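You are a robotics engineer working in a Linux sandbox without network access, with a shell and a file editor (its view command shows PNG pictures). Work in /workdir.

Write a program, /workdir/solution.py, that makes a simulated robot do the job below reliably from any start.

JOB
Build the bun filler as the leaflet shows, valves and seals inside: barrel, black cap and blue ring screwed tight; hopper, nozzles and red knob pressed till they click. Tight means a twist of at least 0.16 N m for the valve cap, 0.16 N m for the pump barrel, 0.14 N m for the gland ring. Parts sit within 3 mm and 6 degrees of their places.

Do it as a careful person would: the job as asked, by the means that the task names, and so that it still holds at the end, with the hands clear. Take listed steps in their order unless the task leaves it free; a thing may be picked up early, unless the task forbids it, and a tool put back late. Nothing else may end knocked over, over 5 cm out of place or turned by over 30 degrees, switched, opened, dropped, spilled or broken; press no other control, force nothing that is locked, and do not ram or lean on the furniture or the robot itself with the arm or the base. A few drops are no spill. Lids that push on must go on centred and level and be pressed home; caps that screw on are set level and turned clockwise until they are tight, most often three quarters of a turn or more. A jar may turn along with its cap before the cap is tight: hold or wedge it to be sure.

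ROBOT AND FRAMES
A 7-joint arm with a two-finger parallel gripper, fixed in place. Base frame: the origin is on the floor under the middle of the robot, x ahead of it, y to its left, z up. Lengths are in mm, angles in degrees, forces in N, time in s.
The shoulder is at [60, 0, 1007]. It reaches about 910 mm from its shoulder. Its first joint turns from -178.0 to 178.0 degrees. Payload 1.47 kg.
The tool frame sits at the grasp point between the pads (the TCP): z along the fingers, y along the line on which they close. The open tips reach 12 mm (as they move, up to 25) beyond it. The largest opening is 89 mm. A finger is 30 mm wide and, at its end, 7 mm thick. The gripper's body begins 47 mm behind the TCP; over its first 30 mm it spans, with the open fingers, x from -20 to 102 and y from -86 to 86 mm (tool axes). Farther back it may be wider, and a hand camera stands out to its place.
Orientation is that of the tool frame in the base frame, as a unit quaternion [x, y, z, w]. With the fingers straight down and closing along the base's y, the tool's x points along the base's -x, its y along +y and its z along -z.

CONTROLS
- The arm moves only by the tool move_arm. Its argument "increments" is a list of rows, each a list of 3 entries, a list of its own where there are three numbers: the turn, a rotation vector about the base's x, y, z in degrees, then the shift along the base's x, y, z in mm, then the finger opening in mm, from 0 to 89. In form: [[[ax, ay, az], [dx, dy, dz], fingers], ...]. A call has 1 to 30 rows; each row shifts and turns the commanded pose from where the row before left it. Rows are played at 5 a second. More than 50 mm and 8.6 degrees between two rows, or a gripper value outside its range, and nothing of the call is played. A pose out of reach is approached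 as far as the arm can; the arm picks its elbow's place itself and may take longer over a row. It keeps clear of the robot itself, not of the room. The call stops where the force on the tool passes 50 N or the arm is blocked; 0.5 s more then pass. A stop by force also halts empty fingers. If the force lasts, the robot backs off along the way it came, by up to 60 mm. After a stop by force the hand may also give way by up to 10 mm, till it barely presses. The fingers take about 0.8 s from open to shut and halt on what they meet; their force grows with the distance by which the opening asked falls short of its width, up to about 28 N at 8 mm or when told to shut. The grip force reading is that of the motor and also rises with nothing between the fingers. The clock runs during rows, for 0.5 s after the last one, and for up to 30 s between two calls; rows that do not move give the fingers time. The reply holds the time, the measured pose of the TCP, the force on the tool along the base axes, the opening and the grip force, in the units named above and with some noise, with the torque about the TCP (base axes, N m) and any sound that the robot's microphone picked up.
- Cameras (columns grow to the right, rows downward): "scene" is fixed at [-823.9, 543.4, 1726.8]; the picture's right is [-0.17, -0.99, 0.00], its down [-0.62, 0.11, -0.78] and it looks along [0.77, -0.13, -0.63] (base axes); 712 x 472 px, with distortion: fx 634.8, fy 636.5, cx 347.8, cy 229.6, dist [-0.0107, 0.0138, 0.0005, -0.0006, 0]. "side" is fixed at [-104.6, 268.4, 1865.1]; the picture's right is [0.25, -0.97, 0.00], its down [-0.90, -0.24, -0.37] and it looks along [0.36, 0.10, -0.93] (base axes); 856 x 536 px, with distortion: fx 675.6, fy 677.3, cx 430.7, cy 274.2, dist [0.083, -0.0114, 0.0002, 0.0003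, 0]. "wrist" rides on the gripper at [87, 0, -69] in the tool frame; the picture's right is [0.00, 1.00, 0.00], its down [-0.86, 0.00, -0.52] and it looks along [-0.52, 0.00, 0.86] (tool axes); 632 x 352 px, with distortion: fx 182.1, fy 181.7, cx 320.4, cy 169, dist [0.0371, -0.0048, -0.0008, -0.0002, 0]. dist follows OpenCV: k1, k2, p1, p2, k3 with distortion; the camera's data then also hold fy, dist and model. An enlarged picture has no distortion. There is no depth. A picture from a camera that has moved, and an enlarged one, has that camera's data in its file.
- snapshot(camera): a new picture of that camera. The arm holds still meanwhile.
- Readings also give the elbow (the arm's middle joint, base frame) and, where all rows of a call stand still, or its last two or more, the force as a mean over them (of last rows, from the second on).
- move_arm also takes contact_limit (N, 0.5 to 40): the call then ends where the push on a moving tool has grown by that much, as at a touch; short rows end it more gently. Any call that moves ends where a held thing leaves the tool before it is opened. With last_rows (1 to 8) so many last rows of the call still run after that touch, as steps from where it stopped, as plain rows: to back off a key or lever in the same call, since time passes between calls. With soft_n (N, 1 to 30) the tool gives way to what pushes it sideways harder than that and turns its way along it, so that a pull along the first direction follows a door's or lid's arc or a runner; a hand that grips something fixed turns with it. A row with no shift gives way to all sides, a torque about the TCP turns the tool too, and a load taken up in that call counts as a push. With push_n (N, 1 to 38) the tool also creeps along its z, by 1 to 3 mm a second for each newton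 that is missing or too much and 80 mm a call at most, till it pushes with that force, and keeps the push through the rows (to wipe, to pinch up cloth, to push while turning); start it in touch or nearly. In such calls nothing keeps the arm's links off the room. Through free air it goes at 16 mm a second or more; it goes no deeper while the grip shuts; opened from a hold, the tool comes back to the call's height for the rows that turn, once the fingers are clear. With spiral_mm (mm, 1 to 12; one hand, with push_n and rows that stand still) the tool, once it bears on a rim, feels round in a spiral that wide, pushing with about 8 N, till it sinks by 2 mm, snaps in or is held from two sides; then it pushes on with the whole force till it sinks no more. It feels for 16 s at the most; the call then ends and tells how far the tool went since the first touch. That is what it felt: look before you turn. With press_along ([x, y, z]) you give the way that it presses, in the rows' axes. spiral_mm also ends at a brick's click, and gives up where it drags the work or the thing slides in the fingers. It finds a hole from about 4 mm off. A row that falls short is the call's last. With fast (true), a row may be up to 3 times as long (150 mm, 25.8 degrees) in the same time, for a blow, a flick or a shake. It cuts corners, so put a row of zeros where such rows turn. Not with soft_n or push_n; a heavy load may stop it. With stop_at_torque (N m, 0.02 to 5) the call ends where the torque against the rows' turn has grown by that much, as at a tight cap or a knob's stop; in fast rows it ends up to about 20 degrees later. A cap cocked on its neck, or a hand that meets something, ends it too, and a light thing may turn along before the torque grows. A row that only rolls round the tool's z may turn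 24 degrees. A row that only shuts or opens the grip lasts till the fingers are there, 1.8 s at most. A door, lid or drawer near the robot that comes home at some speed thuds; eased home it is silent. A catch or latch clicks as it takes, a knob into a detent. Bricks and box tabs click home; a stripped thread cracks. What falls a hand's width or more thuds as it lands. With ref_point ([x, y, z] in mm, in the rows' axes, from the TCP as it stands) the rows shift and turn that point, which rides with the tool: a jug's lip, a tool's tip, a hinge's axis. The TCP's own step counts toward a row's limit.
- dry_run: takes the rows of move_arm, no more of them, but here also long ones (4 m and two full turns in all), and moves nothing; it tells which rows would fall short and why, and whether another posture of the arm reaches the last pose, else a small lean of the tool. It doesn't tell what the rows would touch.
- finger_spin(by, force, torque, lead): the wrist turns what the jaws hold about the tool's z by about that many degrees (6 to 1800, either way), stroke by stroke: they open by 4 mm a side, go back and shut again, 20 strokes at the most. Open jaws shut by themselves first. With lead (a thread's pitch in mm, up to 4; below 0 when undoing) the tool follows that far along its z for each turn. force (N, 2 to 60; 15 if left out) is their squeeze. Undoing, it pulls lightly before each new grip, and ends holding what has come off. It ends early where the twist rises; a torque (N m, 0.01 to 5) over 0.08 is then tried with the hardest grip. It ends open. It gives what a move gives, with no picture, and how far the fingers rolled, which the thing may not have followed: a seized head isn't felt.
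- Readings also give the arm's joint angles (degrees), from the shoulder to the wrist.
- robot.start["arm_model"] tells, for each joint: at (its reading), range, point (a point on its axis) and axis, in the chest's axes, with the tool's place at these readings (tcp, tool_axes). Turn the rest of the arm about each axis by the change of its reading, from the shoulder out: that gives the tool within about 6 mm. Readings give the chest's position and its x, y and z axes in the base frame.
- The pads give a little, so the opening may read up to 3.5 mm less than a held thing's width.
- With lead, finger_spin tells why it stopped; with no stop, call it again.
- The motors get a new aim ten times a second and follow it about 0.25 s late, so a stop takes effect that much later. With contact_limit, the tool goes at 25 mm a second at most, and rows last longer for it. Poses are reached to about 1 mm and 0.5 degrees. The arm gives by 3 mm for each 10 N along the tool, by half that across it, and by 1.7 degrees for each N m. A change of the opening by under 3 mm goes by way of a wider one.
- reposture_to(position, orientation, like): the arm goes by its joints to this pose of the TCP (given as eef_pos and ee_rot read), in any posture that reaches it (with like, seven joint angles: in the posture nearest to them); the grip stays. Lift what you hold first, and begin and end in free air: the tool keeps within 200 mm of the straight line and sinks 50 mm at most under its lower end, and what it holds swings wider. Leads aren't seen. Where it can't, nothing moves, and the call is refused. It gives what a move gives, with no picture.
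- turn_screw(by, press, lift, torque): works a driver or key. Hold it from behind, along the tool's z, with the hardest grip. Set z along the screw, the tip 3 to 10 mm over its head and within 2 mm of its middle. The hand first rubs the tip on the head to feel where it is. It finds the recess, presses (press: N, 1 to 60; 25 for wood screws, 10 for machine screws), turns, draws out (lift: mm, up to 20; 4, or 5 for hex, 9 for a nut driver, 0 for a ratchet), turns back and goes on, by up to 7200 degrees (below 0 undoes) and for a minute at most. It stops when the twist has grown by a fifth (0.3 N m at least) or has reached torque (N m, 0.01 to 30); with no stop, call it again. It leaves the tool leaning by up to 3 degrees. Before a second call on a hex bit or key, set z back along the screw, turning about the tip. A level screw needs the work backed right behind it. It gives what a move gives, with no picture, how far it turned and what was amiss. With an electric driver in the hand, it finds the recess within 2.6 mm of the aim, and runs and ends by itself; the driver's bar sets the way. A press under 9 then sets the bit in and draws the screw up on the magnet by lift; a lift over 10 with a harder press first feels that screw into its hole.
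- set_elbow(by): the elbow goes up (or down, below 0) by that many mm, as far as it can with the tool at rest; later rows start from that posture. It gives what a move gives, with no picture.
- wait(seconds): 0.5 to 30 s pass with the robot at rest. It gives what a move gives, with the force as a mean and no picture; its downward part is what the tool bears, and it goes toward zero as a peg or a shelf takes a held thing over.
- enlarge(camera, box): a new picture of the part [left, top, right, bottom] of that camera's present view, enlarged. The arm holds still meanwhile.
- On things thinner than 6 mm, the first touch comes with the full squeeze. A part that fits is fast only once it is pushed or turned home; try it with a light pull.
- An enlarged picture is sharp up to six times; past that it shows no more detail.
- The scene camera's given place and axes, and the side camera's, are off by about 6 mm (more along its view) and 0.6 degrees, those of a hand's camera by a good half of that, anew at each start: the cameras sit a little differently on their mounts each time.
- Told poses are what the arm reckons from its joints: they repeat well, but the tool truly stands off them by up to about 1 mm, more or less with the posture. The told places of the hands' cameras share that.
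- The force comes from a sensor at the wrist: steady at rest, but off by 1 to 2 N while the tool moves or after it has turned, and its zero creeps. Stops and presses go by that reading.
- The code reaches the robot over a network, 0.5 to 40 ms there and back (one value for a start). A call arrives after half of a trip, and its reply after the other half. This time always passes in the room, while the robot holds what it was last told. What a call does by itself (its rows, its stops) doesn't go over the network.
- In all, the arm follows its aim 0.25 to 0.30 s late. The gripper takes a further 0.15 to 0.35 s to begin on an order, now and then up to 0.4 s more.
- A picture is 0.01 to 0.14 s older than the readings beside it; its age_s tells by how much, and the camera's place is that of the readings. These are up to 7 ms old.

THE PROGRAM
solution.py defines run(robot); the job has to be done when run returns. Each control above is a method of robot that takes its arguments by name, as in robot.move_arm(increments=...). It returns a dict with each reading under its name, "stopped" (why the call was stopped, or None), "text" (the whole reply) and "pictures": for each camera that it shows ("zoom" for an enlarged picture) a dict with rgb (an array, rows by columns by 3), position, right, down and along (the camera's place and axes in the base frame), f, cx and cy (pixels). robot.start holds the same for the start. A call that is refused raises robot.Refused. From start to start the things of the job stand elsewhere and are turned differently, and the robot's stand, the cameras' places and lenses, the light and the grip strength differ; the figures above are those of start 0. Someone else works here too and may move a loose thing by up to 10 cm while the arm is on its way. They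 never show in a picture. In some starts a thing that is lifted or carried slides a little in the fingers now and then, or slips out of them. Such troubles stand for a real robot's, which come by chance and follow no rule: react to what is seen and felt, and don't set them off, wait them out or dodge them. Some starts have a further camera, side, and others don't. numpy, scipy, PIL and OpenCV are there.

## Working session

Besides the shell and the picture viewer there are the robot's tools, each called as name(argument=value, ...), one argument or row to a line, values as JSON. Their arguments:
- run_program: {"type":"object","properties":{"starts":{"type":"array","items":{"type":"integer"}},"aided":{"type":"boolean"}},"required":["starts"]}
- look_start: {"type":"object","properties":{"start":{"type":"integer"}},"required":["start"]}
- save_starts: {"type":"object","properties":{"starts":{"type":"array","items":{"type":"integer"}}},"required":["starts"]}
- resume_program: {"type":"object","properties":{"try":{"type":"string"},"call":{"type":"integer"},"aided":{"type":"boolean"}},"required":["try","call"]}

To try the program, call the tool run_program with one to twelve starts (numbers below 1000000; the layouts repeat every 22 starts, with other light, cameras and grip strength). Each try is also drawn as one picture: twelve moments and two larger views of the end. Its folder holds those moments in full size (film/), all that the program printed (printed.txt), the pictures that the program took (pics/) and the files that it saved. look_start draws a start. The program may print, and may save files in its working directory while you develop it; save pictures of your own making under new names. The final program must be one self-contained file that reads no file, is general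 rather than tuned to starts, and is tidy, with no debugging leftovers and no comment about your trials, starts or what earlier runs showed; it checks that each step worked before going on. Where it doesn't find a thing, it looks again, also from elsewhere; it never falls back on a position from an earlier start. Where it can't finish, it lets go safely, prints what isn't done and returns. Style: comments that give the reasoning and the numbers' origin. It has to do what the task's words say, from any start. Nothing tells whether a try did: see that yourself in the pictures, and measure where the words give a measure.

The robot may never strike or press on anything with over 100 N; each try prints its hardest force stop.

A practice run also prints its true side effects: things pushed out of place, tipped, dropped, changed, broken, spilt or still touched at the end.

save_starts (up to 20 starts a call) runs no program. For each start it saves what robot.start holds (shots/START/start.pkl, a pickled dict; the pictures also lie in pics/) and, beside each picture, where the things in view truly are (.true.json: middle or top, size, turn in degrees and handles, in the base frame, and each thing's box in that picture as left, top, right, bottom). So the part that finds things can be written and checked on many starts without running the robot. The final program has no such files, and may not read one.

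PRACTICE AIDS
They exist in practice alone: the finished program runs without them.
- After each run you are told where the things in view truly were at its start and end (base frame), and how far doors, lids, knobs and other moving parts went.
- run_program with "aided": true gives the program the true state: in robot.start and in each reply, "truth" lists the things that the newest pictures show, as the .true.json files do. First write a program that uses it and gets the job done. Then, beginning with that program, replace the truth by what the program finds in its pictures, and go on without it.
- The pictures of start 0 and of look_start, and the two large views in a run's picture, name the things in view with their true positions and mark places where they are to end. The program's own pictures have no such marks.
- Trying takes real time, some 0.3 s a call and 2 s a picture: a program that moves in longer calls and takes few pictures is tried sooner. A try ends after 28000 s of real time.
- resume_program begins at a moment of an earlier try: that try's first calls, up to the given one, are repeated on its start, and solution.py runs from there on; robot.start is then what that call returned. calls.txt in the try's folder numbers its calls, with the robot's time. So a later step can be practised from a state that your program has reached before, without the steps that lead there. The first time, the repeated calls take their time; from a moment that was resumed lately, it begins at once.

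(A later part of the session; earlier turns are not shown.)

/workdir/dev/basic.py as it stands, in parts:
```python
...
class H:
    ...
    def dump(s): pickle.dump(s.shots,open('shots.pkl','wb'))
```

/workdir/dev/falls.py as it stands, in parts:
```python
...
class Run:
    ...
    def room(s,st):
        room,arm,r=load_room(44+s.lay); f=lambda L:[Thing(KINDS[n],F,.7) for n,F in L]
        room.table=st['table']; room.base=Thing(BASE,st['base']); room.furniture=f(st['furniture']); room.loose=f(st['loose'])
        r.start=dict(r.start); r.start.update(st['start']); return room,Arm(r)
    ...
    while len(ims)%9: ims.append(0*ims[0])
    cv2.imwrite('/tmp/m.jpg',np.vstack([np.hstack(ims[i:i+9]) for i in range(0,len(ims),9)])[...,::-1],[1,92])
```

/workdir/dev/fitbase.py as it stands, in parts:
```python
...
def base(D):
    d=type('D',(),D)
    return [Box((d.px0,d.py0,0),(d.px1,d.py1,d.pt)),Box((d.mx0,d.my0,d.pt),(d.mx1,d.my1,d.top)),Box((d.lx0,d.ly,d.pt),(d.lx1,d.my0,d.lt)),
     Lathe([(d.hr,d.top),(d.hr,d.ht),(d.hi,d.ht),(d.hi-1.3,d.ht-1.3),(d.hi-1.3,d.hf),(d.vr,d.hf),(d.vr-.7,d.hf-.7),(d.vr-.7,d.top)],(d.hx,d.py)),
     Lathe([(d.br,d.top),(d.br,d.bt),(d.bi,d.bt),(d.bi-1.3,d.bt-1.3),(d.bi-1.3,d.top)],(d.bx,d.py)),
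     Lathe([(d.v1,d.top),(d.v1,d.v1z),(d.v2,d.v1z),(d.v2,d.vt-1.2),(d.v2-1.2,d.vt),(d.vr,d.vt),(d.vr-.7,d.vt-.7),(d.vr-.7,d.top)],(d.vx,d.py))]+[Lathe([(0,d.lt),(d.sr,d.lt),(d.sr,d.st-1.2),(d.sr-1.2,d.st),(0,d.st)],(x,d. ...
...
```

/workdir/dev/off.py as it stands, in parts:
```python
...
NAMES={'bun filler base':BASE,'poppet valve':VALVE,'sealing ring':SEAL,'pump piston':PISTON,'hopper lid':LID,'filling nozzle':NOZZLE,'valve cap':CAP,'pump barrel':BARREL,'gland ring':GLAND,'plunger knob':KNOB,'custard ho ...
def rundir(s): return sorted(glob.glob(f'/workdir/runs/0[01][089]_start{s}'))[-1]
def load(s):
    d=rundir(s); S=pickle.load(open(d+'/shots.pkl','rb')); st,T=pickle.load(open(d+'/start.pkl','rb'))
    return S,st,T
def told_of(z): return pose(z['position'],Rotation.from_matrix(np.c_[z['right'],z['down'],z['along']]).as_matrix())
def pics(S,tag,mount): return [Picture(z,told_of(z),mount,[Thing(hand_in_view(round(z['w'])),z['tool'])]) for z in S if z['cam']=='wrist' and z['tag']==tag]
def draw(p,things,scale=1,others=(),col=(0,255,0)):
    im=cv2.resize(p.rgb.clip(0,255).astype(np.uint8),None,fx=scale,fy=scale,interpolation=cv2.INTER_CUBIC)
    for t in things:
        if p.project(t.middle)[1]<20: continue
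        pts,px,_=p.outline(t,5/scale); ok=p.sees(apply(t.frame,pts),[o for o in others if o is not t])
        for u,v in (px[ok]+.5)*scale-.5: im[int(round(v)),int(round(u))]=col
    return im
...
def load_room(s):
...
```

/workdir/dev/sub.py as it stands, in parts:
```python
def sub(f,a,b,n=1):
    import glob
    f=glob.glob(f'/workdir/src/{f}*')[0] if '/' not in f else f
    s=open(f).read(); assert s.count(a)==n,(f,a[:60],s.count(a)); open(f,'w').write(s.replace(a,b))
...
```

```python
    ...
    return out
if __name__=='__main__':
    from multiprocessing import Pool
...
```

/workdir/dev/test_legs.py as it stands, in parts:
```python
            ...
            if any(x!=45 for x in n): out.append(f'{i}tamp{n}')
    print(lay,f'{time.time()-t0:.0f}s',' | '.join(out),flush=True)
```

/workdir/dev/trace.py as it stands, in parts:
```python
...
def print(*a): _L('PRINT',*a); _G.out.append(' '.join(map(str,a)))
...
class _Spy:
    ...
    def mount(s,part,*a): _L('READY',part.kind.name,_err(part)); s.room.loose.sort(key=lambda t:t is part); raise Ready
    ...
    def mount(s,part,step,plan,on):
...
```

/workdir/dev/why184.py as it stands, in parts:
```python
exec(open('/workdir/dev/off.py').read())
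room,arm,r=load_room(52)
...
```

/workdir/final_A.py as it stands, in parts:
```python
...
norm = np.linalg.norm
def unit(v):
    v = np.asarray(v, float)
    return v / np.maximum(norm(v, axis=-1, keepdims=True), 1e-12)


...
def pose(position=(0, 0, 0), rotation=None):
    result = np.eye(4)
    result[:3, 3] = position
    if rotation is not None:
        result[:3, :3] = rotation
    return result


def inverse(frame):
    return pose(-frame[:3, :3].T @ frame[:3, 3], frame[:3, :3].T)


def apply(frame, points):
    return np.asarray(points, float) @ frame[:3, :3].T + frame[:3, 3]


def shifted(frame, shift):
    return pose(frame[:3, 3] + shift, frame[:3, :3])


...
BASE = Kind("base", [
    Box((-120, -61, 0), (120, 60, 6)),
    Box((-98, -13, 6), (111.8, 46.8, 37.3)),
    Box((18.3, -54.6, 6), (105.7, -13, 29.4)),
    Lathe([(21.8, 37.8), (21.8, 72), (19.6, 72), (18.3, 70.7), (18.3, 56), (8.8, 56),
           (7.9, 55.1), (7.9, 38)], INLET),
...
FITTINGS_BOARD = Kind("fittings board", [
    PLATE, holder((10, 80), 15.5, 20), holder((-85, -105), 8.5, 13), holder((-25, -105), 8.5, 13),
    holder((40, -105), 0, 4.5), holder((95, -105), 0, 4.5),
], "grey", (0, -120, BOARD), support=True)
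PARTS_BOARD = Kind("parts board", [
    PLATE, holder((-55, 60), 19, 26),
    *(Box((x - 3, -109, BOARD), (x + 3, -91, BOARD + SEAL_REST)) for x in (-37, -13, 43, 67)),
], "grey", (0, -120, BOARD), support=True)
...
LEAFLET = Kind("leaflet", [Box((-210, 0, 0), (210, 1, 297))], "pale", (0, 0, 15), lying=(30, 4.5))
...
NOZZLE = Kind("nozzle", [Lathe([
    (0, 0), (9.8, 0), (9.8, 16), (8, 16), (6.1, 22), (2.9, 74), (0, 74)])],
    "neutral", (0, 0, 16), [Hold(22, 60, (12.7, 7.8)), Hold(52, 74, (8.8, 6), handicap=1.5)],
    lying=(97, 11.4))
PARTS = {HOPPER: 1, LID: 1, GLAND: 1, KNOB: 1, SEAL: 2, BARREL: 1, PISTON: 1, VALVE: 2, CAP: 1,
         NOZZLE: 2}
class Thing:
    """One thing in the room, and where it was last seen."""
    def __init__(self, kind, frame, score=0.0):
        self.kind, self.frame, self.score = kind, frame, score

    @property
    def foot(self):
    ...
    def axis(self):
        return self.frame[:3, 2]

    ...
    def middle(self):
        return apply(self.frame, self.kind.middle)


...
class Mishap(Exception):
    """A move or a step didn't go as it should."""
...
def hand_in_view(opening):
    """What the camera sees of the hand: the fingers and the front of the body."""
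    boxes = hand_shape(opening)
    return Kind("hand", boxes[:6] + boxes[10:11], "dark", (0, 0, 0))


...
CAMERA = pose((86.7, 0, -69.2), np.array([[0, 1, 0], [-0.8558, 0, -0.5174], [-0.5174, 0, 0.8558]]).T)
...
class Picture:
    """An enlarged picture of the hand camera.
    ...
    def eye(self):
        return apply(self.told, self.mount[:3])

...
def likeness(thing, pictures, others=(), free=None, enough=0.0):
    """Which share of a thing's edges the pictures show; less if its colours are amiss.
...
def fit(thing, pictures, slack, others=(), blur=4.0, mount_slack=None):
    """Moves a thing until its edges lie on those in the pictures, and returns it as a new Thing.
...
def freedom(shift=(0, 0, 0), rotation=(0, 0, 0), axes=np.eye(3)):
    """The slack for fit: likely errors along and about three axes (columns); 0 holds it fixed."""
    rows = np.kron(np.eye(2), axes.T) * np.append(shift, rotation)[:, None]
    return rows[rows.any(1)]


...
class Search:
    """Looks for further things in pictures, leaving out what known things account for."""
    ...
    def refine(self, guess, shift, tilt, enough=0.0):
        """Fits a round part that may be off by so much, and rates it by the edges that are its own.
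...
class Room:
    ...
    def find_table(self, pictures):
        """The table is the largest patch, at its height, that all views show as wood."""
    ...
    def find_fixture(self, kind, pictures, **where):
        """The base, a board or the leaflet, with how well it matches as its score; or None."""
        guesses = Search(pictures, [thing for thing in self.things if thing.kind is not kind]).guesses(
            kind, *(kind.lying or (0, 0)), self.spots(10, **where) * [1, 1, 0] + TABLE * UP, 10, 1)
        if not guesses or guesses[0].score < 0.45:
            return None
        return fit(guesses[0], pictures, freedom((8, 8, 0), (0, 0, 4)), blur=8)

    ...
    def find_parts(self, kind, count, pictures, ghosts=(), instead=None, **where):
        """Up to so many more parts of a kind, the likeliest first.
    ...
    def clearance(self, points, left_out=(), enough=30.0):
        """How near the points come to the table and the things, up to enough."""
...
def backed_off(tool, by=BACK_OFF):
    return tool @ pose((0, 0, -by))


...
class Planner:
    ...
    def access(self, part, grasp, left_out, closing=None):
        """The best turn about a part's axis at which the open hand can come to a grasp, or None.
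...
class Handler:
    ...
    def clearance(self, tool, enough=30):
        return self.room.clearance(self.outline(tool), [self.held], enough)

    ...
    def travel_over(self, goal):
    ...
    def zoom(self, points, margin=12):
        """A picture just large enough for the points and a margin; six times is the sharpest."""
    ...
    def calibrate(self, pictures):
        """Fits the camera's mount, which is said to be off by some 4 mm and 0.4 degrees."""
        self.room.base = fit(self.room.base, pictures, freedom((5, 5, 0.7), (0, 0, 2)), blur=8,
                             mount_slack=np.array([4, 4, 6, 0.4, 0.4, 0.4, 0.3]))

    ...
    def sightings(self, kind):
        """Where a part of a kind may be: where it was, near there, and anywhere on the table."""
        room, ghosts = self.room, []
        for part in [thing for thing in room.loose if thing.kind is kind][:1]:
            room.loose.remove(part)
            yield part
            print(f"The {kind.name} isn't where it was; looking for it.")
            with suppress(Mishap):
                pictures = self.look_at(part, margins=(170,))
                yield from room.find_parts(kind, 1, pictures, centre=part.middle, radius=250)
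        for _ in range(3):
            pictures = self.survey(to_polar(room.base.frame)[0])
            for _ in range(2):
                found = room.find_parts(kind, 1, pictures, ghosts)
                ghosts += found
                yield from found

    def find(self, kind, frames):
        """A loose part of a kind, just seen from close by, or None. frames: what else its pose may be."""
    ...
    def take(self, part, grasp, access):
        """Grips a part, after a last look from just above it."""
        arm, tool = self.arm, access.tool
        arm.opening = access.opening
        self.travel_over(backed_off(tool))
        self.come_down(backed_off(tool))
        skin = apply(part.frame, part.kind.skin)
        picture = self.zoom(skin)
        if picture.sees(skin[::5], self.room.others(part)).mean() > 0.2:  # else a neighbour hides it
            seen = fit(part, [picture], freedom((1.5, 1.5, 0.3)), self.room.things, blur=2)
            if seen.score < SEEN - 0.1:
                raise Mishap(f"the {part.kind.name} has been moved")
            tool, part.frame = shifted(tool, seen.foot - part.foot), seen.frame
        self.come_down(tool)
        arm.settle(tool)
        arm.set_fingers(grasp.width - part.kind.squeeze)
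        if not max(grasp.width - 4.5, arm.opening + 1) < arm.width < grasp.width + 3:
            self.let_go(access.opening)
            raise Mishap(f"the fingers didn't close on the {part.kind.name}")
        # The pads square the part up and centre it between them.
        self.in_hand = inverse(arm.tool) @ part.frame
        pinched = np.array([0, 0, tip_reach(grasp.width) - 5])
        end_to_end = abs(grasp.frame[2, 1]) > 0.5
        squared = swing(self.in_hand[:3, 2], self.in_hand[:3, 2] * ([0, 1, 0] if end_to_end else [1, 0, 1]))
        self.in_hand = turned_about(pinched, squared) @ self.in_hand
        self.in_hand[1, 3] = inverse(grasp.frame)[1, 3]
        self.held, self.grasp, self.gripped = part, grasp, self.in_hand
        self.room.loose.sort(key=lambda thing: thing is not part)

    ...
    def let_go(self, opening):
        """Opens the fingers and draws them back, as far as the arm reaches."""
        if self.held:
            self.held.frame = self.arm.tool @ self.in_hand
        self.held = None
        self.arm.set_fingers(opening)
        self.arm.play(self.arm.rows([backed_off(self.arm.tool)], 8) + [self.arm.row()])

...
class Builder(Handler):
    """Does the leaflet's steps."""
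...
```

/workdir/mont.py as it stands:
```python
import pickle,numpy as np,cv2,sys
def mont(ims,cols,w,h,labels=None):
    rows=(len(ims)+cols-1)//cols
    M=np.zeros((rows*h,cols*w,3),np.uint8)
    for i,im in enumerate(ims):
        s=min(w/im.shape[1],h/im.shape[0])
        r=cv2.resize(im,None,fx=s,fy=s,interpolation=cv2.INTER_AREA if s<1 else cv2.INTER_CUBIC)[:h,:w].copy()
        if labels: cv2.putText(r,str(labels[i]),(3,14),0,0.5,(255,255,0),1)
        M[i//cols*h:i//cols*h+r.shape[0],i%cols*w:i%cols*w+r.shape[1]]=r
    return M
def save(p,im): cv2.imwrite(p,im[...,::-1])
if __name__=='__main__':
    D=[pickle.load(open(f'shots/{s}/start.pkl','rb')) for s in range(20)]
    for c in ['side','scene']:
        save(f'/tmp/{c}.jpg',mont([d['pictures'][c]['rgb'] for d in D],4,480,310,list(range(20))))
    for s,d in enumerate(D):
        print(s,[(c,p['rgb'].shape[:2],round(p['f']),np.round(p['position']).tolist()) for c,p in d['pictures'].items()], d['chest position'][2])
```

```bash
cd /workdir && cat > dev/replay.py <<'E'
"""offline replay of get_to_know_room from a run's pics folder"""
exec(open('/workdir/dev/off.py').read())
import json
class FA(Arm): pass
def loadpic(b,f,width=89):
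    data=json.load(open(f[:-4]+'.json')); data['rgb']=cv2.imread(f)[...,::-1].copy()
    axes=Rotation.from_matrix(np.stack([data["right"], data["down"], data["along"]], 1))
    told=pose(np.array(data["position"])-b.offset,axes.as_matrix())
    return Picture(data,told,b.mount,[Thing(hand_in_view(round(width)),told@inverse(CAMERA))])
def replay(name,kinds=None):
    lay=int(name.split('start')[1])%22
    _,_,r=load_room(44+lay); b=Builder(r); T=pickle.load(open(rundir(44+lay)+'/start.pkl','rb'))[1]
    F=sorted(glob.glob(f'/workdir/runs/{name}/pics/*zoom.png'),key=lambda f:int(os.path.basename(f).split('_')[0]))
    P=[loadpic(b,f) for f in F[:25]]; room=b.room; S=P[:21]
    room.find_table(S); room.base=room.find_fixture(BASE,S); b.calibrate(S)
    for kind in (LEAFLET, FITTINGS_BOARD, PARTS_BOARD): room.furniture += filter(None, [room.find_fixture(kind, S)])
    b.calibrate(P)
    for thing in room.furniture: thing.frame = fit(thing, S, freedom((3, 3, 0), (0, 0, 1))).frame
    for kind,count in PARTS.items():
        if kinds is None or kind in kinds: room.loose += room.find_parts(kind,count,S)
    return b,S,F,T
def err(t,T): return min([norm(t.middle-x['centre']) for x in T if NAMES.get(x['name']) is t.kind]+[999])
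if __name__=='__main__':
    b,S,F,T=replay(sys.argv[1])
    for t in b.room.things: print(t.kind.name,t.middle.round(),t.axis.round(2),round(t.score,2),round(err(t,T)),round(b.room.clearance(apply(t.frame,t.kind.skin),[t]),1))
E
time python dev/replay.py 034_start184
```

```text
base [392. 310. 778.] [0. 0. 1.] 0.64 3 1.6
leaflet [711. 304. 873.] [0.49 0.12 0.87] 0.49 999 4.0
fittings board [405.   6. 749.] [0. 0. 1.] 0.52 999 -1.5
parts board [405. 618. 749.] [0. 0. 1.] 0.53 999 0.0
hopper [457. 728. 806.] [-0. -0.  1.] 0.75 3 2.5
lid [470. 564. 767.] [-0.01 -0.02  1.  ] 0.79 4 1.5
blue ring [450. 140. 755.] [0.01 0.32 0.95] 0.7 2 0.8
red knob [647.   7. 753.] [-0.    0.01  1.  ] 0.59 1 0.5
seal [302. 637. 760.] [-0.03 -0.01  1.  ] 0.72 4 1.7
seal [306. 557. 761.] [-0.05  0.04  1.  ] 0.58 4 2.3
barrel [246. 102. 786.] [0.03 0.01 1.  ] 0.63 2 -0.1
piston [485.  -4. 812.] [-0.01  0.    1.  ] 0.65 3 0.9
valve [ 353. -194.  759.] [0.02 0.02 1.  ] 0.68 2 1.1
valve [525.  15. 767.] [-0.    0.01  1.  ] 0.55 2 1.2
black cap [414. -88. 765.] [-0.  0.  1.] 0.68 2 1.5
nozzle [562. 171. 778.] [-0.01  0.    1.  ] 0.55 2 0.5
nozzle [445.  31. 784.] [-0.    0.02  1.  ] 0.48 2 -1.7
real	1m24.192s
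user	1m21.863s
sys	0m1.002s
```

```bash
cd /workdir && cat > dev/g184.py <<'E'
exec(open('/workdir/dev/replay.py').read().split("if __name__")[0])
b,S,F,T=replay('034_start184',[NOZZLE]); room=b.room
print([(t.middle.round(),round(t.score,2)) for t in room.loose]); real=room.loose; room.loose=[]
for t in room.find_parts(NOZZLE,6,S): print('survey',t.middle.round(),t.axis.round(2),round(t.score,2),round(room.clearance(apply(t.frame,t.kind.skin),[t]),1))
room.base.kind=KINDS['base11']
ims=[]
for ids in ((854,855,858,859),(863,864,867,868)):
    P=[loadpic(b,f'runs/034_start184/pics/{i}_zoom.png',42) for i in ids]
    # where the rays through the middles meet
    A=np.zeros((3,3)); c=np.zeros(3)
    for p in P[::2]:
        C=p.told; d=unit(C[:3,:3]@np.append((p.size/2-p.centre)/p.focal,1)); M=np.eye(3)-np.outer(d,d); A+=M; c+=M@C[:3,3]
    X=np.linalg.solve(A,c); print('aim',X.round(),'in leaflet frame',apply(inverse(room.furniture[0].frame),X).round())
    s=Search(P[::2],room.things,True); G=[]
    for t in room.find_parts(NOZZLE,3,P[1::2],centre=X,radius=NOZZLE.lever):
        g=s.refine(t,3,9); G.append(g)
        print(' wide',round(t.score,2),'close',round(g.score,2),g.middle.round(),g.axis.round(2),'clear',round(room.clearance(apply(g.frame,g.kind.skin)),1),'leaflet y',apply(inverse(room.furniture[0].frame)@g.frame,g.kind.skin)[:,1].max().round(1))
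    ims+=[draw(p,G[:1]+room.furniture[:1]) for p in P[::2]]
save('/tmp/m.jpg',mont(ims,2,632,352))
E
time python dev/g184.py
```

```text
[(array([562., 171., 778.]), np.float64(0.55)), (array([445.,  31., 784.]), np.float64(0.47))]
survey [678. 118. 747.] [-0.28  0.96  0.02] 0.63 -3.7
survey [562. 171. 778.] [-0.01  0.    1.  ] 0.55 0.5
survey [445.  31. 784.] [-0.    0.02  1.  ] 0.47 -1.7
survey [204. -22. 747.] [ 0.05 -0.99 -0.1 ] 0.41 -0.8
survey [204.  39. 747.] [ 0.05 -1.   -0.09] 0.4 -0.7
survey [276.  99. 767.] [ 0.59 -0.24  0.77] 0.37 -8.1
aim [677. 125. 748.] in leaflet frame [166.  -2.   2.]
 wide 0.55 close 0.5 [685. 110. 764.] [-0.17 -0.62 -0.76] clear -5.6 leaflet y 0.3
 wide 0.53 close 0.33 [668. 180. 769.] [-0.21  0.82  0.54] clear -0.5 leaflet y 10.5
aim [677. 133. 746.] in leaflet frame [159.   0.   2.]
 wide 0.57 close 0.46 [683. 123. 773.] [-0.26 -0.31 -0.92] clear -1.6 leaflet y -1.2
 wide 0.51 close 0.52 [667. 172. 746.] [ 0.08 -1.   -0.02] clear -3.5 leaflet y 13.9
real	1m28.737s
user	1m26.689s
sys	0m1.200s
```

View /tmp/m.jpg

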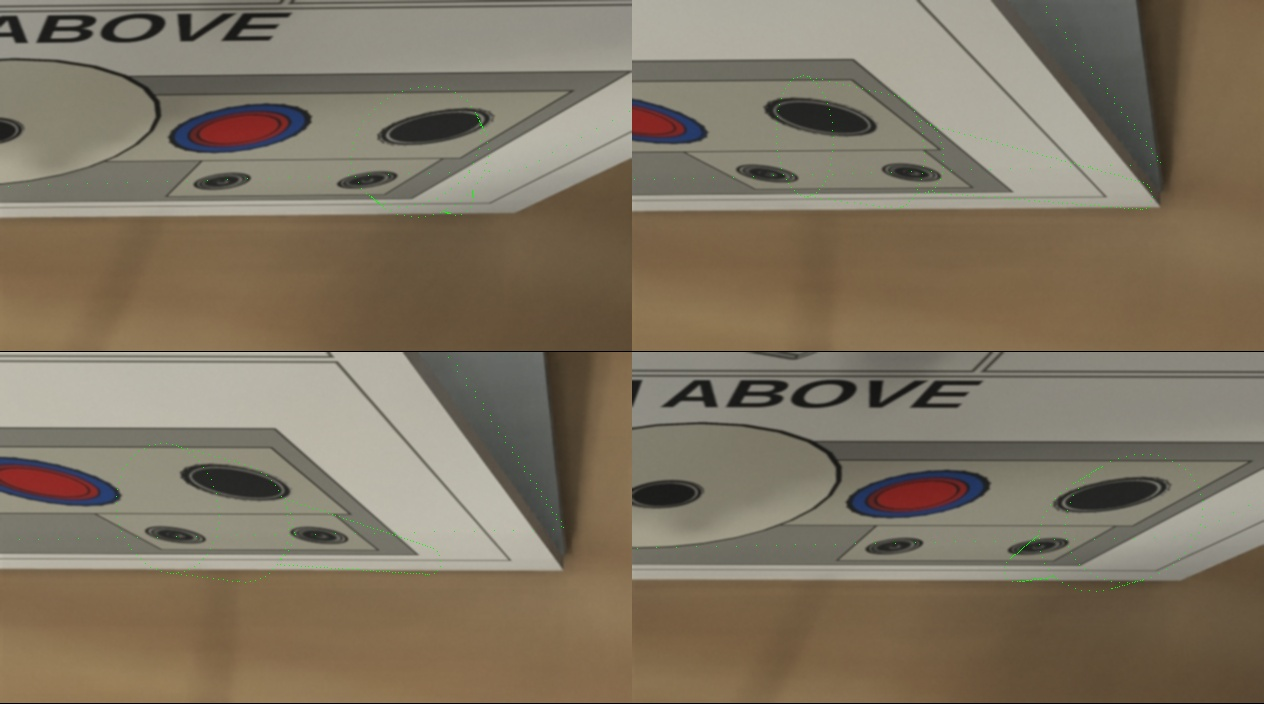

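```bash
cd /workdir && cat > dev/leaf.py <<'E'
exec(open('/workdir/dev/replay.py').read().split("if __name__")[0])
def one(name):
    b,S,F,T=replay(name,[]); room=b.room
    pickle.dump((room.table,b.mount,[(t.kind.name,t.frame) for t in room.things]),open(f'/workdir/dev/cache/{name}.pkl','wb'))
    L=[t for t in room.furniture if t.kind is LEAFLET][0]; n=unit(L.axis*[1,1,0])
    sc=[likeness(Thing(LEAFLET,shifted(L.frame,d*n)),S) for d in range(-12,13,2)]
    tr=[x for x in T if 'leaflet' in x['name']]; bs=[x for x in T if 'base' in x['name']][0]
    e=(np.array(tr[0]['centre'])-L.middle-(np.array(bs['centre'])-room.base.middle))@n if tr else np.nan
    return f"{name} err {e:5.1f} "+' '.join(f'{100*s:.0f}' for s in sc)
if __name__=='__main__':
    from multiprocessing import Pool
    os.makedirs('/workdir/dev/cache',exist_ok=True)
    names=[os.path.basename(d) for d in sorted(glob.glob('/workdir/runs/03[34]_*'))]
    for s in Pool(2).imap(one,names): print(s,flush=True)
E
nproc; time python dev/leaf.py
```

```text
2
033_start154 err  21.6 18 18 17 22 37 45 85 47 49 49 37 34 34
033_start156 err  21.6 10 11 13 24 48 44 86 42 49 51 39 28 27
033_start158 err  21.3 11 11 14 34 56 43 86 43 53 49 53 31 25
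033_start168 err  22.6 8 9 12 32 51 45 90 45 55 48 53 30 24
033_start170 err  21.8 11 11 14 28 44 47 83 48 51 51 49 34 29
033_start173 err  23.0 9 10 13 28 50 53 88 35 35 45 41 24 22multiprocessing.pool.RemoteTraceback: 
"""
Traceback (most recent call last):
  File "/workdir/dev/leaf.py", line 3, in one
    b,S,F,T=replay(name,[]); room=b.room
            ~~~~~~^^^^^^^^^
  File "<string>", line 12, in replay
  File "<string>", line 25, in load_room
FileNotFoundError: [Errno 2] No such file or directory: '/workdir/dev/room64.pkl'
"""

The above exception was the direct cause of the following exception:

Traceback (most recent call last):
  File "/workdir/dev/leaf.py", line 14, in <module>
    for s in Pool(2).imap(one,names): print(s,flush=True)
             ~~~~~~~~~~~~^^^^^^^^^^^
FileNotFoundError: [Errno 2] No such file or directory: '/workdir/dev/room64.pkl'

real	1m26.775s
user	2m46.260s
sys	0m4.111s
```

save_starts(
  starts=[20,21,168,170,173,174,175,190,192,154,156,158],
)

```text
shots/20: start.pkl, pics/000_scene.true.json, pics/000_wrist.true.json, pics/000_side.true.json
shots/21: start.pkl, pics/000_scene.true.json, pics/000_wrist.true.json, pics/000_side.true.json
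shots/168: start.pkl, pics/000_scene.true.json, pics/000_wrist.true.json, pics/000_side.true.json
shots/170: start.pkl, pics/000_scene.true.json, pics/000_wrist.true.json, pics/000_side.true.json
shots/173: start.pkl, pics/000_scene.true.json, pics/000_wrist.true.json, pics/000_side.true.json
shots/174: start.pkl, pics/000_scene.true.json, pics/000_wrist.true.json, pics/000_side.true.json
shots/175: start.pkl, pics/000_scene.true.json, pics/000_wrist.true.json, pics/000_side.true.json
shots/190: start.pkl, pics/000_scene.true.json, pics/000_wrist.true.json, pics/000_side.true.json
shots/192: start.pkl, pics/000_scene.true.json, pics/000_wrist.true.json, pics/000_side.true.json
shots/154: start.pkl, pics/000_scene.true.json, pics/000_wrist.true.json, pics/000_side.true.json
shots/156: start.pkl, pics/000_scene.true.json, pics/000_wrist.true.json, pics/000_side.true.json
shots/158: start.pkl, pics/000_scene.true.json, pics/000_wrist.true.json, pics/000_side.true.json
```

save_starts(
  starts=[177,179,181,182,183,185,186,187,189,191,194],
)

```text
shots/177: start.pkl, pics/000_scene.true.json, pics/000_wrist.true.json, pics/000_side.true.json
shots/179: start.pkl, pics/000_scene.true.json, pics/000_wrist.true.json, pics/000_side.true.json
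shots/181: start.pkl, pics/000_scene.true.json, pics/000_wrist.true.json, pics/000_side.true.json
shots/182: start.pkl, pics/000_scene.true.json, pics/000_wrist.true.json, pics/000_side.true.json
shots/183: start.pkl, pics/000_scene.true.json, pics/000_wrist.true.json, pics/000_side.true.json
shots/185: start.pkl, pics/000_scene.true.json, pics/000_wrist.true.json, pics/000_side.true.json
shots/186: start.pkl, pics/000_scene.true.json, pics/000_wrist.true.json, pics/000_side.true.json
shots/187: start.pkl, pics/000_scene.true.json, pics/000_wrist.true.json, pics/000_side.true.json
shots/189: start.pkl, pics/000_scene.true.json, pics/000_wrist.true.json, pics/000_side.true.json
shots/191: start.pkl, pics/000_scene.true.json, pics/000_wrist.true.json, pics/000_side.true.json
shots/194: start.pkl, pics/000_scene.true.json, pics/000_wrist.true.json, pics/000_side.true.json
```

```bash
cd /workdir && head -c 600 shots/184/pics/000_scene.true.json; cat dev/sub.py
```

```text
{"time_s": 0.0, "things": [{"name": "bun filler base", "centre": [394.0, 309.0, 776.0], "size": [240.0, 122.0, 72.0], "yaw": -139.0, "tilt": 0, "foot_top_z": [740.0, 812.0], "box": [310, 232, 441, 297]}, {"name": "poppet valve", "centre": [355.0, -194.0, 758.0], "size": [15.0, 15.0, 36.0], "yaw": -175.0, "tilt": 0, "foot_top_z": [740.0, 776.0], "box": [498, 148, 506, 163]}, {"name": "sealing ring", "centre": [305.0, 636.0, 758.0], "size": [35.0, 35.0, 6.0], "yaw": -87.0, "tilt": 0, "foot_top_z": [755.0, 761.0], "box": [287, 403, 311, 425]}, {"name": "poppet valve", "centre": [526.0, 14.0, 766.def sub(f,a,b,n=1):
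    import glob
    f=glob.glob(f'/workdir/src/{f}*')[0] if '/' not in f else f
    s=open(f).read(); assert s.count(a)==n,(f,a[:60],s.count(a)); open(f,'w').write(s.replace(a,b))
def cut(f,a,z,b):
    """replace from the start of a up to (not including) z"""
    import glob
    f=glob.glob(f'/workdir/src/{f}*')[0] if '/' not in f else f
    s=open(f).read(); assert s.count(a)==1,(f,a,s.count(a)); i=s.index(a); j=s.index(z,i+1) if z else len(s); open(f,'w').write(s[:i]+b+s[j:])
```

```bash
cd /workdir && cp -r src src_v6 && python - <<'E'
import re
s=open('dev/replay.py').read()
a=s.index("    lay=int"); z=s.index("    F=sorted")
s=s[:a]+'''    n=name.split('start')[1]
    class R: pass
    r=R(); r.start=pickle.load(open(f'/workdir/shots/{n}/start.pkl','rb')); b=Builder(r)
    T=[x for f in glob.glob(f'/workdir/shots/{n}/pics/*.true.json') for x in json.load(open(f))['things']]
'''+s[z:]
s=s.replace("    room.find_table(S);",'''    c=f'/workdir/dev/cache/{name}.pkl'
    if cached:
        room.table,b.mount[:],th=pickle.load(open(c,'rb')); room.base,*room.furniture=[Thing(KINDS[k],f) for k,f in th]; return b,S,F,T
    room.find_table(S);''').replace("kinds=None","kinds=None,cached=False")
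open('dev/replay.py','w').write(s)
E
cat > dev/leaf.py <<'E'
exec(open('/workdir/dev/replay.py').read().split("if __name__")[0])
def one(name):
    b,S,F,T=replay(name,[]); room=b.room
    pickle.dump((room.table,b.mount,[(t.kind.name,t.frame) for t in room.things]),open(f'/workdir/dev/cache/{name}.pkl','wb'))
    out=name; t0=time.time()
    for t in room.things:
        fits=[fit(Thing(t.kind,shifted(t.frame,(x,y,0))),S,freedom((3,3,0),(0,0,1)),blur=3) for x,y in product((0,-7,7),repeat=2)]
        m=max(fits,key=lambda f:f.score); n=sum(norm(f.middle-m.middle)<1 for f in fits)
        out+=f" | {t.kind.name[:4]} {likeness(t,S):.2f}>{m.score:.2f} d{norm(m.middle-t.middle):.1f} n{n}"
    return out+f' {time.time()-t0:.0f}s'
if __name__=='__main__':
    from multiprocessing import Pool
    names=[os.path.basename(d) for d in sorted(glob.glob('/workdir/runs/03[34]_*'))]
    for s in Pool(2).imap(one,names): print(s,flush=True)
E
time python dev/leaf.py
```

```text
033_start154 | base 0.69>0.69 d0.1 n5 | leaf 0.85>0.85 d0.0 n3 | fitt 0.55>0.55 d0.1 n8 | part 0.53>0.53 d0.0 n9 11s
033_start156 | base 0.65>0.65 d0.2 n5 | leaf 0.86>0.86 d0.1 n4 | fitt 0.56>0.57 d0.0 n6 | part 0.56>0.56 d0.0 n6 11s
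033_start158 | base 0.65>0.65 d0.1 n5 | leaf 0.86>0.86 d0.0 n4 | fitt 0.56>0.56 d0.0 n6 | part 0.57>0.57 d0.5 n4 10s
033_start168 | base 0.66>0.66 d0.0 n5 | leaf 0.90>0.90 d0.0 n4 | fitt 0.51>0.51 d0.0 n8 | part 0.46>0.46 d0.0 n4 9s
033_start170 | base 0.66>0.66 d0.1 n5 | leaf 0.82>0.83 d0.0 n4 | fitt 0.50>0.50 d0.1 n6 | part 0.39>0.39 d0.0 n5 9s
033_start173 | base 0.69>0.69 d0.1 n5 | leaf 0.86>0.86 d0.0 n4 | fitt 0.54>0.54 d0.0 n8 | part 0.50>0.50 d0.1 n8 10s
033_start174 | base 0.68>0.68 d0.2 n5 | leaf 0.86>0.86 d0.0 n4 | fitt 0.59>0.59 d0.1 n8 | part 0.48>0.48 d0.0 n5 10s
033_start175 | base 0.64>0.64 d0.1 n5 | leaf 0.93>0.93 d0.0 n2 | fitt 0.54>0.54 d0.0 n5 | part 0.43>0.43 d0.1 n6 8s
033_start190 | base 0.67>0.67 d0.1 n5 | leaf 0.54>0.85 d5.9 n3 | fitt 0.59>0.59 d0.0 n6 | part 0.53>0.53 d0.0 n5 8s
033_start192 | base 0.63>0.63 d0.2 n5 | leaf 0.87>0.87 d0.0 n4 | fitt 0.50>0.50 d0.0 n8 | part 0.42>0.42 d0.0 n7 11s
033_start20 | base 0.68>0.68 d0.2 n5 | leaf 0.88>0.88 d0.0 n4 | fitt 0.55>0.56 d0.6 n6 | part 0.48>0.48 d0.0 n3 11s
033_start21 | base 0.68>0.68 d0.1 n4 | leaf 0.81>0.81 d0.0 n4 | fitt 0.61>0.62 d0.1 n7 | part 0.46>0.46 d0.0 n6 10s
034_start177 | base 0.64>0.64 d0.1 n5 | leaf 0.88>0.88 d0.0 n4 | fitt 0.61>0.61 d0.0 n6 | part 0.57>0.57 d0.1 n5 9s
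034_start179 | base 0.63>0.63 d0.1 n5 | leaf 0.85>0.85 d0.0 n2 | fitt 0.54>0.54 d0.2 n8 | part 0.55>0.55 d0.0 n5 7s
034_start181 | base 0.66>0.66 d0.2 n4 | leaf 0.88>0.88 d0.0 n4 | fitt 0.55>0.55 d0.0 n6 | part 0.50>0.50 d0.0 n4 8s
034_start182 | base 0.69>0.69 d0.0 n5 | leaf 0.89>0.89 d0.0 n4 | fitt 0.59>0.59 d0.0 n8 | part 0.57>0.57 d0.0 n5 9s
034_start183 | base 0.66>0.66 d0.0 n5 | leaf 0.72>0.72 d0.0 n2 | fitt 0.54>0.54 d0.0 n6 | part 0.51>0.51 d0.0 n6 9s
034_start184 | base 0.64>0.64 d0.3 n5 | leaf 0.51>0.79 d3.5 n2 | fitt 0.49>0.49 d0.1 n6 | part 0.54>0.54 d0.0 n9 8s
034_start185 | base 0.68>0.69 d0.1 n5 | leaf 0.86>0.86 d0.0 n4 | fitt 0.60>0.60 d0.0 n6 | part 0.49>0.49 d0.2 n5 10s
034_start186 | base 0.67>0.67 d0.0 n5 | leaf 0.87>0.87 d0.0 n4 | fitt 0.58>0.59 d0.1 n6 | part 0.51>0.51 d0.0 n5 9s
034_start187 | base 0.69>0.69 d0.1 n5 | leaf 0.91>0.91 d0.0 n4 | fitt 0.59>0.59 d0.0 n8 | part 0.52>0.52 d0.0 n8 9s
034_start189 | base 0.66>0.66 d0.0 n5 | leaf 0.89>0.89 d0.0 n5 | fitt 0.53>0.53 d0.0 n7 | part 0.42>0.42 d0.1 n5 9s
034_start191 | base 0.68>0.68 d0.1 n5 | leaf 0.93>0.93 d0.0 n4 | fitt 0.63>0.63 d0.0 n6 | part 0.56>0.56 d0.0 n6 9s
034_start194 | base 0.64>0.64 d0.1 n5 | leaf 0.86>0.86 d0.0 n5 | fitt 0.47>0.47 d0.0 n8 | part 0.49>0.49 d0.0 n8 9s
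real	7m0.744s
user	13m24.272s
sys	0m14.658s
```

```bash
cd /workdir && python - <<'E'
exec(open('dev/sub.py').read())
sub('h_','''        for thing in room.furniture:
            thing.frame = fit(thing, pictures, freedom((3, 3, 0), (0, 0, 1))).frame
''','''        # The leaflet's printed border runs 5 mm inside its edge and can catch a fit, so each
        # starts from all round.
        for thing in 2 * room.furniture:
            guesses = [shifted(thing.frame, (x, y, 0)) for x, y in product((0, -7, 7), repeat=2)]
            thing.frame = max((fit(Thing(thing.kind, guess), pictures, freedom((3, 3, 0), (0, 0, 1)), blur=3)
                               for guess in guesses), key=lambda seen: seen.score).frame
''')
sub('h_','''        """Where a part of a kind may be: where it was, near there, and anywhere on the table."""
        room, ghosts = self.room, []
        for part in [thing for thing in room.loose if thing.kind is kind][:1]:
''','''        """Where a part of a kind may be: where it was, near there, and anywhere on the table.

        What the hand has twice tried for in vain may be a chance match of edges. It is passed
        over, and can only be found anew once a whole survey has shown no other.
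        """
        room, ghosts = self.room, []
        doubted = [thing for thing in room.loose if thing.kind is kind and thing.misses >= 2]
        for part in [thing for thing in room.loose if thing.kind is kind and thing not in doubted][:1]:
''')
sub('h_','''                ghosts += found
                yield from found
''','''                ghosts += found
                yield from found
            room.loose = [thing for thing in room.loose if thing not in doubted]
''')
sub('h_','''        if not max(grasp.width - 4.5, arm.opening + 1) < arm.width < grasp.width + 3:
            self.let_go(access.opening)
            raise Mishap(f"the fingers didn't close on the {part.kind.name}")
''','''        if not max(grasp.width - 4.5, arm.opening + 1) < arm.width < grasp.width + 3:
            self.let_go(access.opening)
            raise Mishap(f"the fingers didn't close on the {part.kind.name}")
        part.misses = 0
''')
sub('h_','''        arm, tool = self.arm, access.tool
        arm.opening = access.opening
        self.travel_over(backed_off(tool))
''','''        arm, tool = self.arm, access.tool
        part.misses += 1
        arm.opening = access.opening
        self.travel_over(backed_off(tool))
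''')
sub('b_','''        self.kind, self.frame, self.score = kind, frame, score
''','''        self.kind, self.frame, self.score = kind, frame, score
        self.misses = 0  # how many times in a row the hand has tried for it without getting hold
''')
E
grep -n "stuck" src/*.py; cat dev/trace.py
```

```text
src/i_build.py:196:        tight, on_port, stuck = step.fixing != "screw", False, False
src/i_build.py:223:                    if stuck:  # a second look has shown no way either
src/i_build.py:225:                    stuck = True


# ======================= dev trace (not part of the final file) =======================
import time as _time, pickle as _pickle, traceback as _tb, os as _os, builtins as _bi
cv2.setNumThreads(1)
try:
    import ctypes as _ct, glob as _gl
    for _l in _gl.glob(_os.path.dirname(np.__file__)+'/../*.libs/*openblas*'):
        for _n in ('scipy_openblas_set_num_threads64_','scipy_openblas_set_num_threads','openblas_set_num_threads'):
            try: getattr(_ct.CDLL(_l),_n)(1)
            except Exception: pass
except Exception: pass
_N={'bun filler base':BASE,'poppet valve':VALVE,'sealing ring':SEAL,'pump piston':PISTON,'hopper lid':LID,'filling nozzle':NOZZLE,'valve cap':CAP,'pump barrel':BARREL,'gland ring':GLAND,'plunger knob':KNOB,'custard hopper':HOPPER}
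class _G: best={}; log=None; b=None; n=0; truth=[]; t=0; npic=0; ctx=[]; out=[]
def _L(*a): _bi.print(f'{_G.n:4d} {_G.t:6.1f}',*a,file=_G.log,flush=True)
def print(*a): _L('PRINT',*a); _G.out.append(' '.join(map(str,a)))
def _r(v,k=1): return np.round(np.asarray(v,float),k).tolist()
class _Spy:
    def __init__(s,r): s.r=r; s.start=r.start; s.Refused=r.Refused
    def __getattr__(s,name):
        def call(**kw):
            if _time.time()-_G.t0>MAXREAL: raise RuntimeError('dev time limit')
            _G.n+=1; rep=getattr(s.r,name)(**kw); _G.t=rep.get('time_s',_G.t)
            if name=='enlarge':
                _G.truth=rep.get('truth',[]); _G.z=rep['pictures']['zoom']
            elif name=='dry_run':
                if 'would fall short' in rep: _L('  DRY',rep['text'][:300].replace('\n',' | '))
            else:
                ex=[l[:110] for l in rep['text'].split('\n') if l.split(':')[0] not in ('time_s','eef_pos','ee_rot','contact_force','ft_torque','gripper_width','gripper_force','joint angles','elbow','chest position','chest axes','mean force',"joints allow a turn about the tool's z of",'stops so far')]
                _L('    .',name[:6],len(kw.get('increments',[])),*[f'{k[:4]}={v}' for k,v in kw.items() if k not in('increments','position','orientation','like')],rep['eef_pos'],'F',rep['contact_force'],'w',rep['gripper_width'],rep['gripper_force'],'q',[int(a) for a in rep['joint angles']],*(['!!']+ex if ex else []))
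            return rep
        return call
def _err(t):
    c=[x for x in _G.truth if x['name'] in _N and _N[x['name']].name==t.kind.name]
    if not c: return ''
    x=min(c,key=lambda x:norm(t.middle-x['centre'])); return f"ERR {_r(t.middle+_G.b.offset-x['centre'])} true tilt {x['tilt']}"
def _kn(k): return k.name+(str(len(k.solids)-8) if k.name=='base' and k is not BASE else '')
_fit0=fit; _FITS=[]
def fit(thing,pictures,*a,**k):
    r=_fit0(thing,pictures,*a,**k); c=_G.ctx[-1] if _G.ctx else ''
    key=(c,r.kind.name,tuple(p.id for p in pictures)); better=r.score>_G.best.get(key,-1)+.02
    if better: _G.best[key]=r.score
    if better and c not in('find_parts',) and not (c=='check_neighbours' and r.score>.45):
        ids=[p.id for p in pictures]; _FITS.append((c,_kn(r.kind),thing.frame,r.frame,ids,r.score,[(_kn(t.kind),t.frame) for t in _G.b.room.things if t is not _G.b.held and norm(t.middle-thing.middle)>1e-6]))
        _L(f'  fit#{len(_FITS)-1}',c,r.kind.name,'pics',ids if len(ids)<5 else len(ids),'score %.2f'%r.score,'moved',_r(r.middle-thing.middle),'foot',_r(r.foot),'tilt %.1f'%angle_between(r.axis,UP),_err(r))
    return r
def _wrap(cls,name,show=None):
    f=getattr(cls,name)
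    def g(self,*a,**k):
        _G.ctx.append(name); t0=_time.process_time()
        try: r=f(self,*a,**k)
        finally: _G.ctx.pop()
        if show: _L(' >',name,show(self,r,*a),'cpu %.1f'%(_time.process_time()-t0))
        return r
    setattr(cls,name,g)
def _pl(s,p,*a): return p and f'p{p[0].pitch} w{p[0].width:.0f} tilt {angle_between(p[2].part.axis,UP):.0f} g{_r(p[0].frame[:3,3])} c{p[0].cost:.1f} take {_r(to_polar(p[1].tool),0)} o{p[1].opening} c{p[1].cost:.1f} put {_r(to_polar(p[2].tool),0)} o{p[2].opening} c{p[2].cost:.1f}'
_wrap(Planner,'to_seat',_pl); _wrap(Planner,'aside',_pl)
_wrap(Room,'find_parts',lambda s,r,k,*a:(k.name,[(_r(t.middle,0),round(angle_between(t.axis,UP)),round(float(t.score),2)) for t in r])); _wrap(Room,'find_fixture')
for _n in ('inspect','check_neighbours','calibrate','take','set_down'): _wrap(Handler,_n)
_wrap(Handler,'check_hold',lambda s,r,*a:f'in hand {_r(s.in_hand[:3,3]-inverse(s.grasp.frame)[:3,3])} axis {_r(np.degrees(s.in_hand[:3,2]-inverse(s.grasp.frame)[:3,2]))}')
_wrap(Handler,'lower',lambda s,r,*a:f'short {r:.1f} off {_r((s.arm.tool-a[0])[:2,3])}'); _wrap(Handler,'table_azimuth',lambda s,r:r)
for _n in ('hover','line_up'): _wrap(Builder,_n)
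for _n in ('screw','recover','resists_pull'): _wrap(Builder,_n,lambda s,r,*a:r)
_photo0=Handler.photograph
def _photo(s,box):
    p=_photo0(s,box); p.id=_G.npic; _G.npic+=1; z=_G.z
    _pickle.dump(dict(png=cv2.imencode('.jpg',z['rgb'],[cv2.IMWRITE_JPEG_QUALITY,96,cv2.IMWRITE_JPEG_SAMPLING_FACTOR,0x111111])[1],f=z['f'],cx=z['cx'],cy=z['cy'],told=p.told,w=s.arm.width,load=s.held and (s.held.kind.name,p.screens[1].frame),truth=_G.truth,ctx=list(_G.ctx)),_G.picf)
    return p
Handler.photograph=_photo
def _state(b): 
    f=lambda L:[(t.kind.name,t.frame) for t in L]
    return dict(table=b.room.table,base=b.room.base.frame,furniture=f(b.room.furniture),loose=f(b.room.loose),caught=b.arm.caught,mount=b.mount.copy(),offset=b.offset,lens=b.lens,opening=b.arm.opening,n=_G.n,start={k:v for k,v in b.robot.start.items() if k in('arm_model','chest position','chest axes')})
_do0=Builder.do; _STATES={}
def _do(s,step):
    _L('==== STEP',STEPS.index(step),step.name); _STATES[STEPS.index(step)]=_state(s); _pickle.dump((_STATES,_FITS),open('states.pkl','wb')); r=_do0(s,step)
    if r: _L('  DONE',STEPS.index(step),_r(_G.mis))
    return r
Builder.do=_do
_mis0=Builder.misfit
def _mis(s,*a): _G.mis=_mis0(s,*a); return _G.mis
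Builder.misfit=_mis
_init0=Handler.__init__
def _init(s,robot): _G.b=s; _init0(s,robot)
Handler.__init__=_init
_run0=run
HOOK=None; RESUME=None; FRESH=None; GO_ON=False; LAST=None; ONLY=None; MAXREAL=4200
def run(robot):
    _G.log=open('log.txt','w'); _G.picf=open('pics.pkl','wb'); spy=_Spy(robot); _G.t0=t0=_time.time()
    try:
        if RESUME:
            K={k.name:k for k in list(PARTS)+[BASE,LEAFLET,FITTINGS_BOARD,PARTS_BOARD]}; f=lambda L:[Thing(K[n],F) for n,F in L]
            st=_pickle.load(open(f'/workdir/runs/{RESUME[0]}/states.pkl','rb'))[0][RESUME[1]]
            spy.start=dict(robot.wait(seconds=0.5)); spy.start.update(st['start'],pictures={'wrist':st['lens']}); b=Builder(spy); r=b.room; _G.n=st['n']+1
            r.table=st['table']; r.base=Thing(BASE,st['base']); r.furniture=f(st['furniture']); r.loose=f(st['loose']); b.arm.caught=st['caught']; b.mount[:]=st['mount']; b.offset=st['offset']; b.arm.opening=st['opening']; b.surveys=1
            for step in STEPS[:RESUME[1]]: r.base.kind=r.base.kind.plus(step.kind,step.port,step.seat)
            if HOOK: HOOK(b)
            for step in STEPS[RESUME[1]:LAST]:
                if not b.do(step): break
        else:
            if FRESH:
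                st=_pickle.load(open(f'/workdir/runs/{FRESH}/states.pkl','rb'))[0][0]
                spy.start=dict(robot.wait(seconds=0.5)); spy.start.update(st['start'],pictures={'wrist':st['lens']})
                def know(b):
                    K={k.name:k for k in list(PARTS)+[BASE,LEAFLET,FITTINGS_BOARD,PARTS_BOARD]}; r=b.room
                    r.table=st['table']; r.base=Thing(BASE,st['base']); r.furniture=[Thing(K[n],F) for n,F in st['furniture']]; b.mount[:]=st['mount']; b.offset=st['offset']; b.surveys=1
                    r.loose=[Thing(K[n],F,sc) for n,F,sc in _pickle.load(open(f'/workdir/dev/fallen{FRESH[-2:]}.pkl','rb')) if sc>.5]
                Handler.get_to_know_room=know
            if GO_ON:
                do=Builder.do; Builder.do=lambda s,step: do(s,step) or print('FAILED STEP',step.name) or setattr(s.arm,'caught',catches_after(step)) or True
            if LAST is not None: del STEPS[LAST:]
            if ONLY: STEPS[:]=[STEPS[i] for i in ONLY]
            _run0(spy)
    except Exception: _L('CRASH',_tb.format_exc()); _G.out.append('CRASH '+_tb.format_exc()[-300:])
    _pickle.dump((_STATES,_FITS),open('states.pkl','wb')); _G.picf.close()
    _L('END real %.0f cpu %.0f rss %d'%(_time.time()-t0,_time.process_time(),__import__('resource').getrusage(0).ru_maxrss/1024)); _bi.print(len(_G.out),'lines;',' '.join(_G.out[-1:])[-300:])
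def collect_falls():
    """dev only: let each part go somewhere on its way, photograph where it ends"""
    FALLS=[]
    def do(s,step):
        rng=np.random.default_rng(int(abs(s.room.base.foot[0])*1000)+STEPS.index(step)); arm=s.arm
        try:
            _L('==== STEP',STEPS.index(step),step.name); _STATES[STEPS.index(step)]=_state(s)
            part=next((t for t in s.room.loose if t.kind is step.kind),None)
            if part and s.inspect(part):
                plan=s.planner.to_seat(part,s.lowest(step),step.fixing)
                if plan:
                    s.take(part,plan.grasp,plan.take); s.lift()
                    goal=shifted(plan.put.tool,s.place(step,step.entry+35)[:3,3]-plan.put.part.foot)
                    rows=arm.rows(next(r for r in s.routes(goal) if arm.can_follow(r)))+[arm.row()]*4; k=rng.integers(2,len(rows)-5)
                    arm.opening=min(89.,s.grasp.width+14); rows=rows[:k]+[[r[0],r[1],arm.opening] for r in rows[k:]]
                    arm.play(rows); s.recover(); s.room.loose.remove(part)
                    P=s.look_at(part,margins=(170,)); FALLS.append((step.kind.name,part.frame,[p.id for p in P],_state(s)))
        except (Mishap,s.robot.Refused,StopIteration) as e:
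            print('trouble',e)
            if s.held:
                with suppress(Mishap): s.recover()
        if step is STEPS[-1]:
            arm.set_fingers(89); s.surveys=0; P=s.survey(s.table_azimuth()); FALLS.append(('survey',None,[p.id for p in P],_state(s)))
        _pickle.dump(FALLS,open('falls.pkl','wb'))
        return True
    Builder.do=do
def no_mount():
    class Ready(Exception): pass
    def mount(s,part,*a): _L('READY',part.kind.name,_err(part)); s.room.loose.sort(key=lambda t:t is part); raise Ready
    Builder.mount_part=mount; do=Builder.do
    def do2(s,step):
        try: return do(s,step)
        except Ready: return True
    Builder.do=do2
def chaos(table):
    """dev only: table maps the base's rough (x, y) to the steps whose part is let go on its way"""
    hover=Builder.hover; done=set()
    def h(s,step):
        i=STEPS.index(step); arm=s.arm; drops=table[min(table,key=lambda k:norm(s.room.base.foot[:2]-k))]
        if i in drops and i not in done:
            done.add(i); rng=np.random.default_rng(int(abs(s.room.base.foot[0])*1000)+i); put=s.planner.access(s.lowest(step),s.grasp,[s.held])
            goal=shifted(put.tool,s.place(step,step.entry+35)[:3,3]-put.part.foot)
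            rows=arm.rows(next(r for r in s.routes(goal) if arm.can_follow(r)))+[arm.row()]*4; k=rng.integers(3,len(rows)-5)
            arm.play(rows[:k]+[[r[0],r[1],min(89.,s.grasp.width+14)] for r in rows[k:k+5]]); arm.play([arm.row()]*2); raise Mishap('DEV DROP')
        return hover(s,step)
    Builder.hover=h
_wrap(Planner,'shove',lambda s,r,*a:r and (_r(to_polar(r[0]),0),_r(r[1],0)))
def tumble(n=1):
    """dev only: the step's part is taken and let go, steeply tilted, beside the base; then only readied"""
    class Ready(Exception): pass
    cnt={}; mount0=Builder.mount_part
    def mount(s,part,step,plan,on):
        arm=s.arm; k=cnt[step.name]=cnt.get(step.name,0)+1
        if k>n: _L('READY',part.kind.name,_err(part)); s.room.loose.sort(key=lambda t:t is part); raise Ready
        s.take(part,plan.grasp,plan.take); s.lift(); rng=np.random.default_rng(int(abs(s.room.base.foot[0])*1000)+k)
        az,r,*_=to_polar(s.room.base.frame)
        goal=from_polar([az+rng.uniform(18,26),min(r+rng.uniform(0,60),600),TABLE+330,0,rng.choice([-1,1])*rng.uniform(135,145),0])
        s.travel_over(from_polar([*to_polar(goal)[:2],TABLE+330,0,0,0])); arm.play(arm.rows(polar_path(arm.tool,goal))+[arm.row()])
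        f=arm.tool@s.in_hand; back=-unit(arm.tool[:3,2]*[1,1,0]); arm.opening=80.0
        arm.play([arm.row(back*v) for v in (2,20,30,40,30)]+[arm.row()]*2); s.held=None; part.frame=pose([*(f[:3,3]+80*back)[:2],TABLE])
        arm.play(arm.rows(polar_path(arm.tool,from_polar([*to_polar(goal)[:2],TABLE+330,0,0,0])))); raise Mishap('DEV DROP')
    Builder.mount_part=mount; do=Builder.do
    def do2(s,step):
        try: return do(s,step)
        except Ready: return True
    Builder.do=do2


def force_drag():
    """dev only: each step's part is dragged once, then only readied"""
    class Ready(Exception): pass
    cnt={}; to_seat=Planner.to_seat; cur=[None]
    def ts(s,part,seated,fixing):
        return to_seat(s,part,seated,fixing) if cnt.get(cur[0]) else None
    Planner.to_seat=ts; mr=Builder.make_room
    def make_room(s,part,step):
        if cnt.get(cur[0]): return mr(s,part,step)
        cnt[cur[0]]=1; sh=s.planner.shove(part); before=part.middle
        if sh: s.drag(part,*sh); _L('PRINT DRAGGED',part.kind.name,'way',np.round(sh[1]).tolist(),_err(part))
        return True
    Builder.make_room=make_room
    def mount(s,part,step,plan,on):
        _L('READY',part.kind.name,_err(part)); s.room.loose.sort(key=lambda t:t is part); raise Ready
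    Builder.mount_part=mount; do=Builder.do
    def do2(s,step):
        cur[0]=step.name
        try: return do(s,step)
        except Ready: return True
    Builder.do=do2


def in_port(b):
    step=STEPS[RESUME[1]]; [t for t in b.room.loose if t.kind is step.kind][0].frame=b.place(step,step.seat)
```

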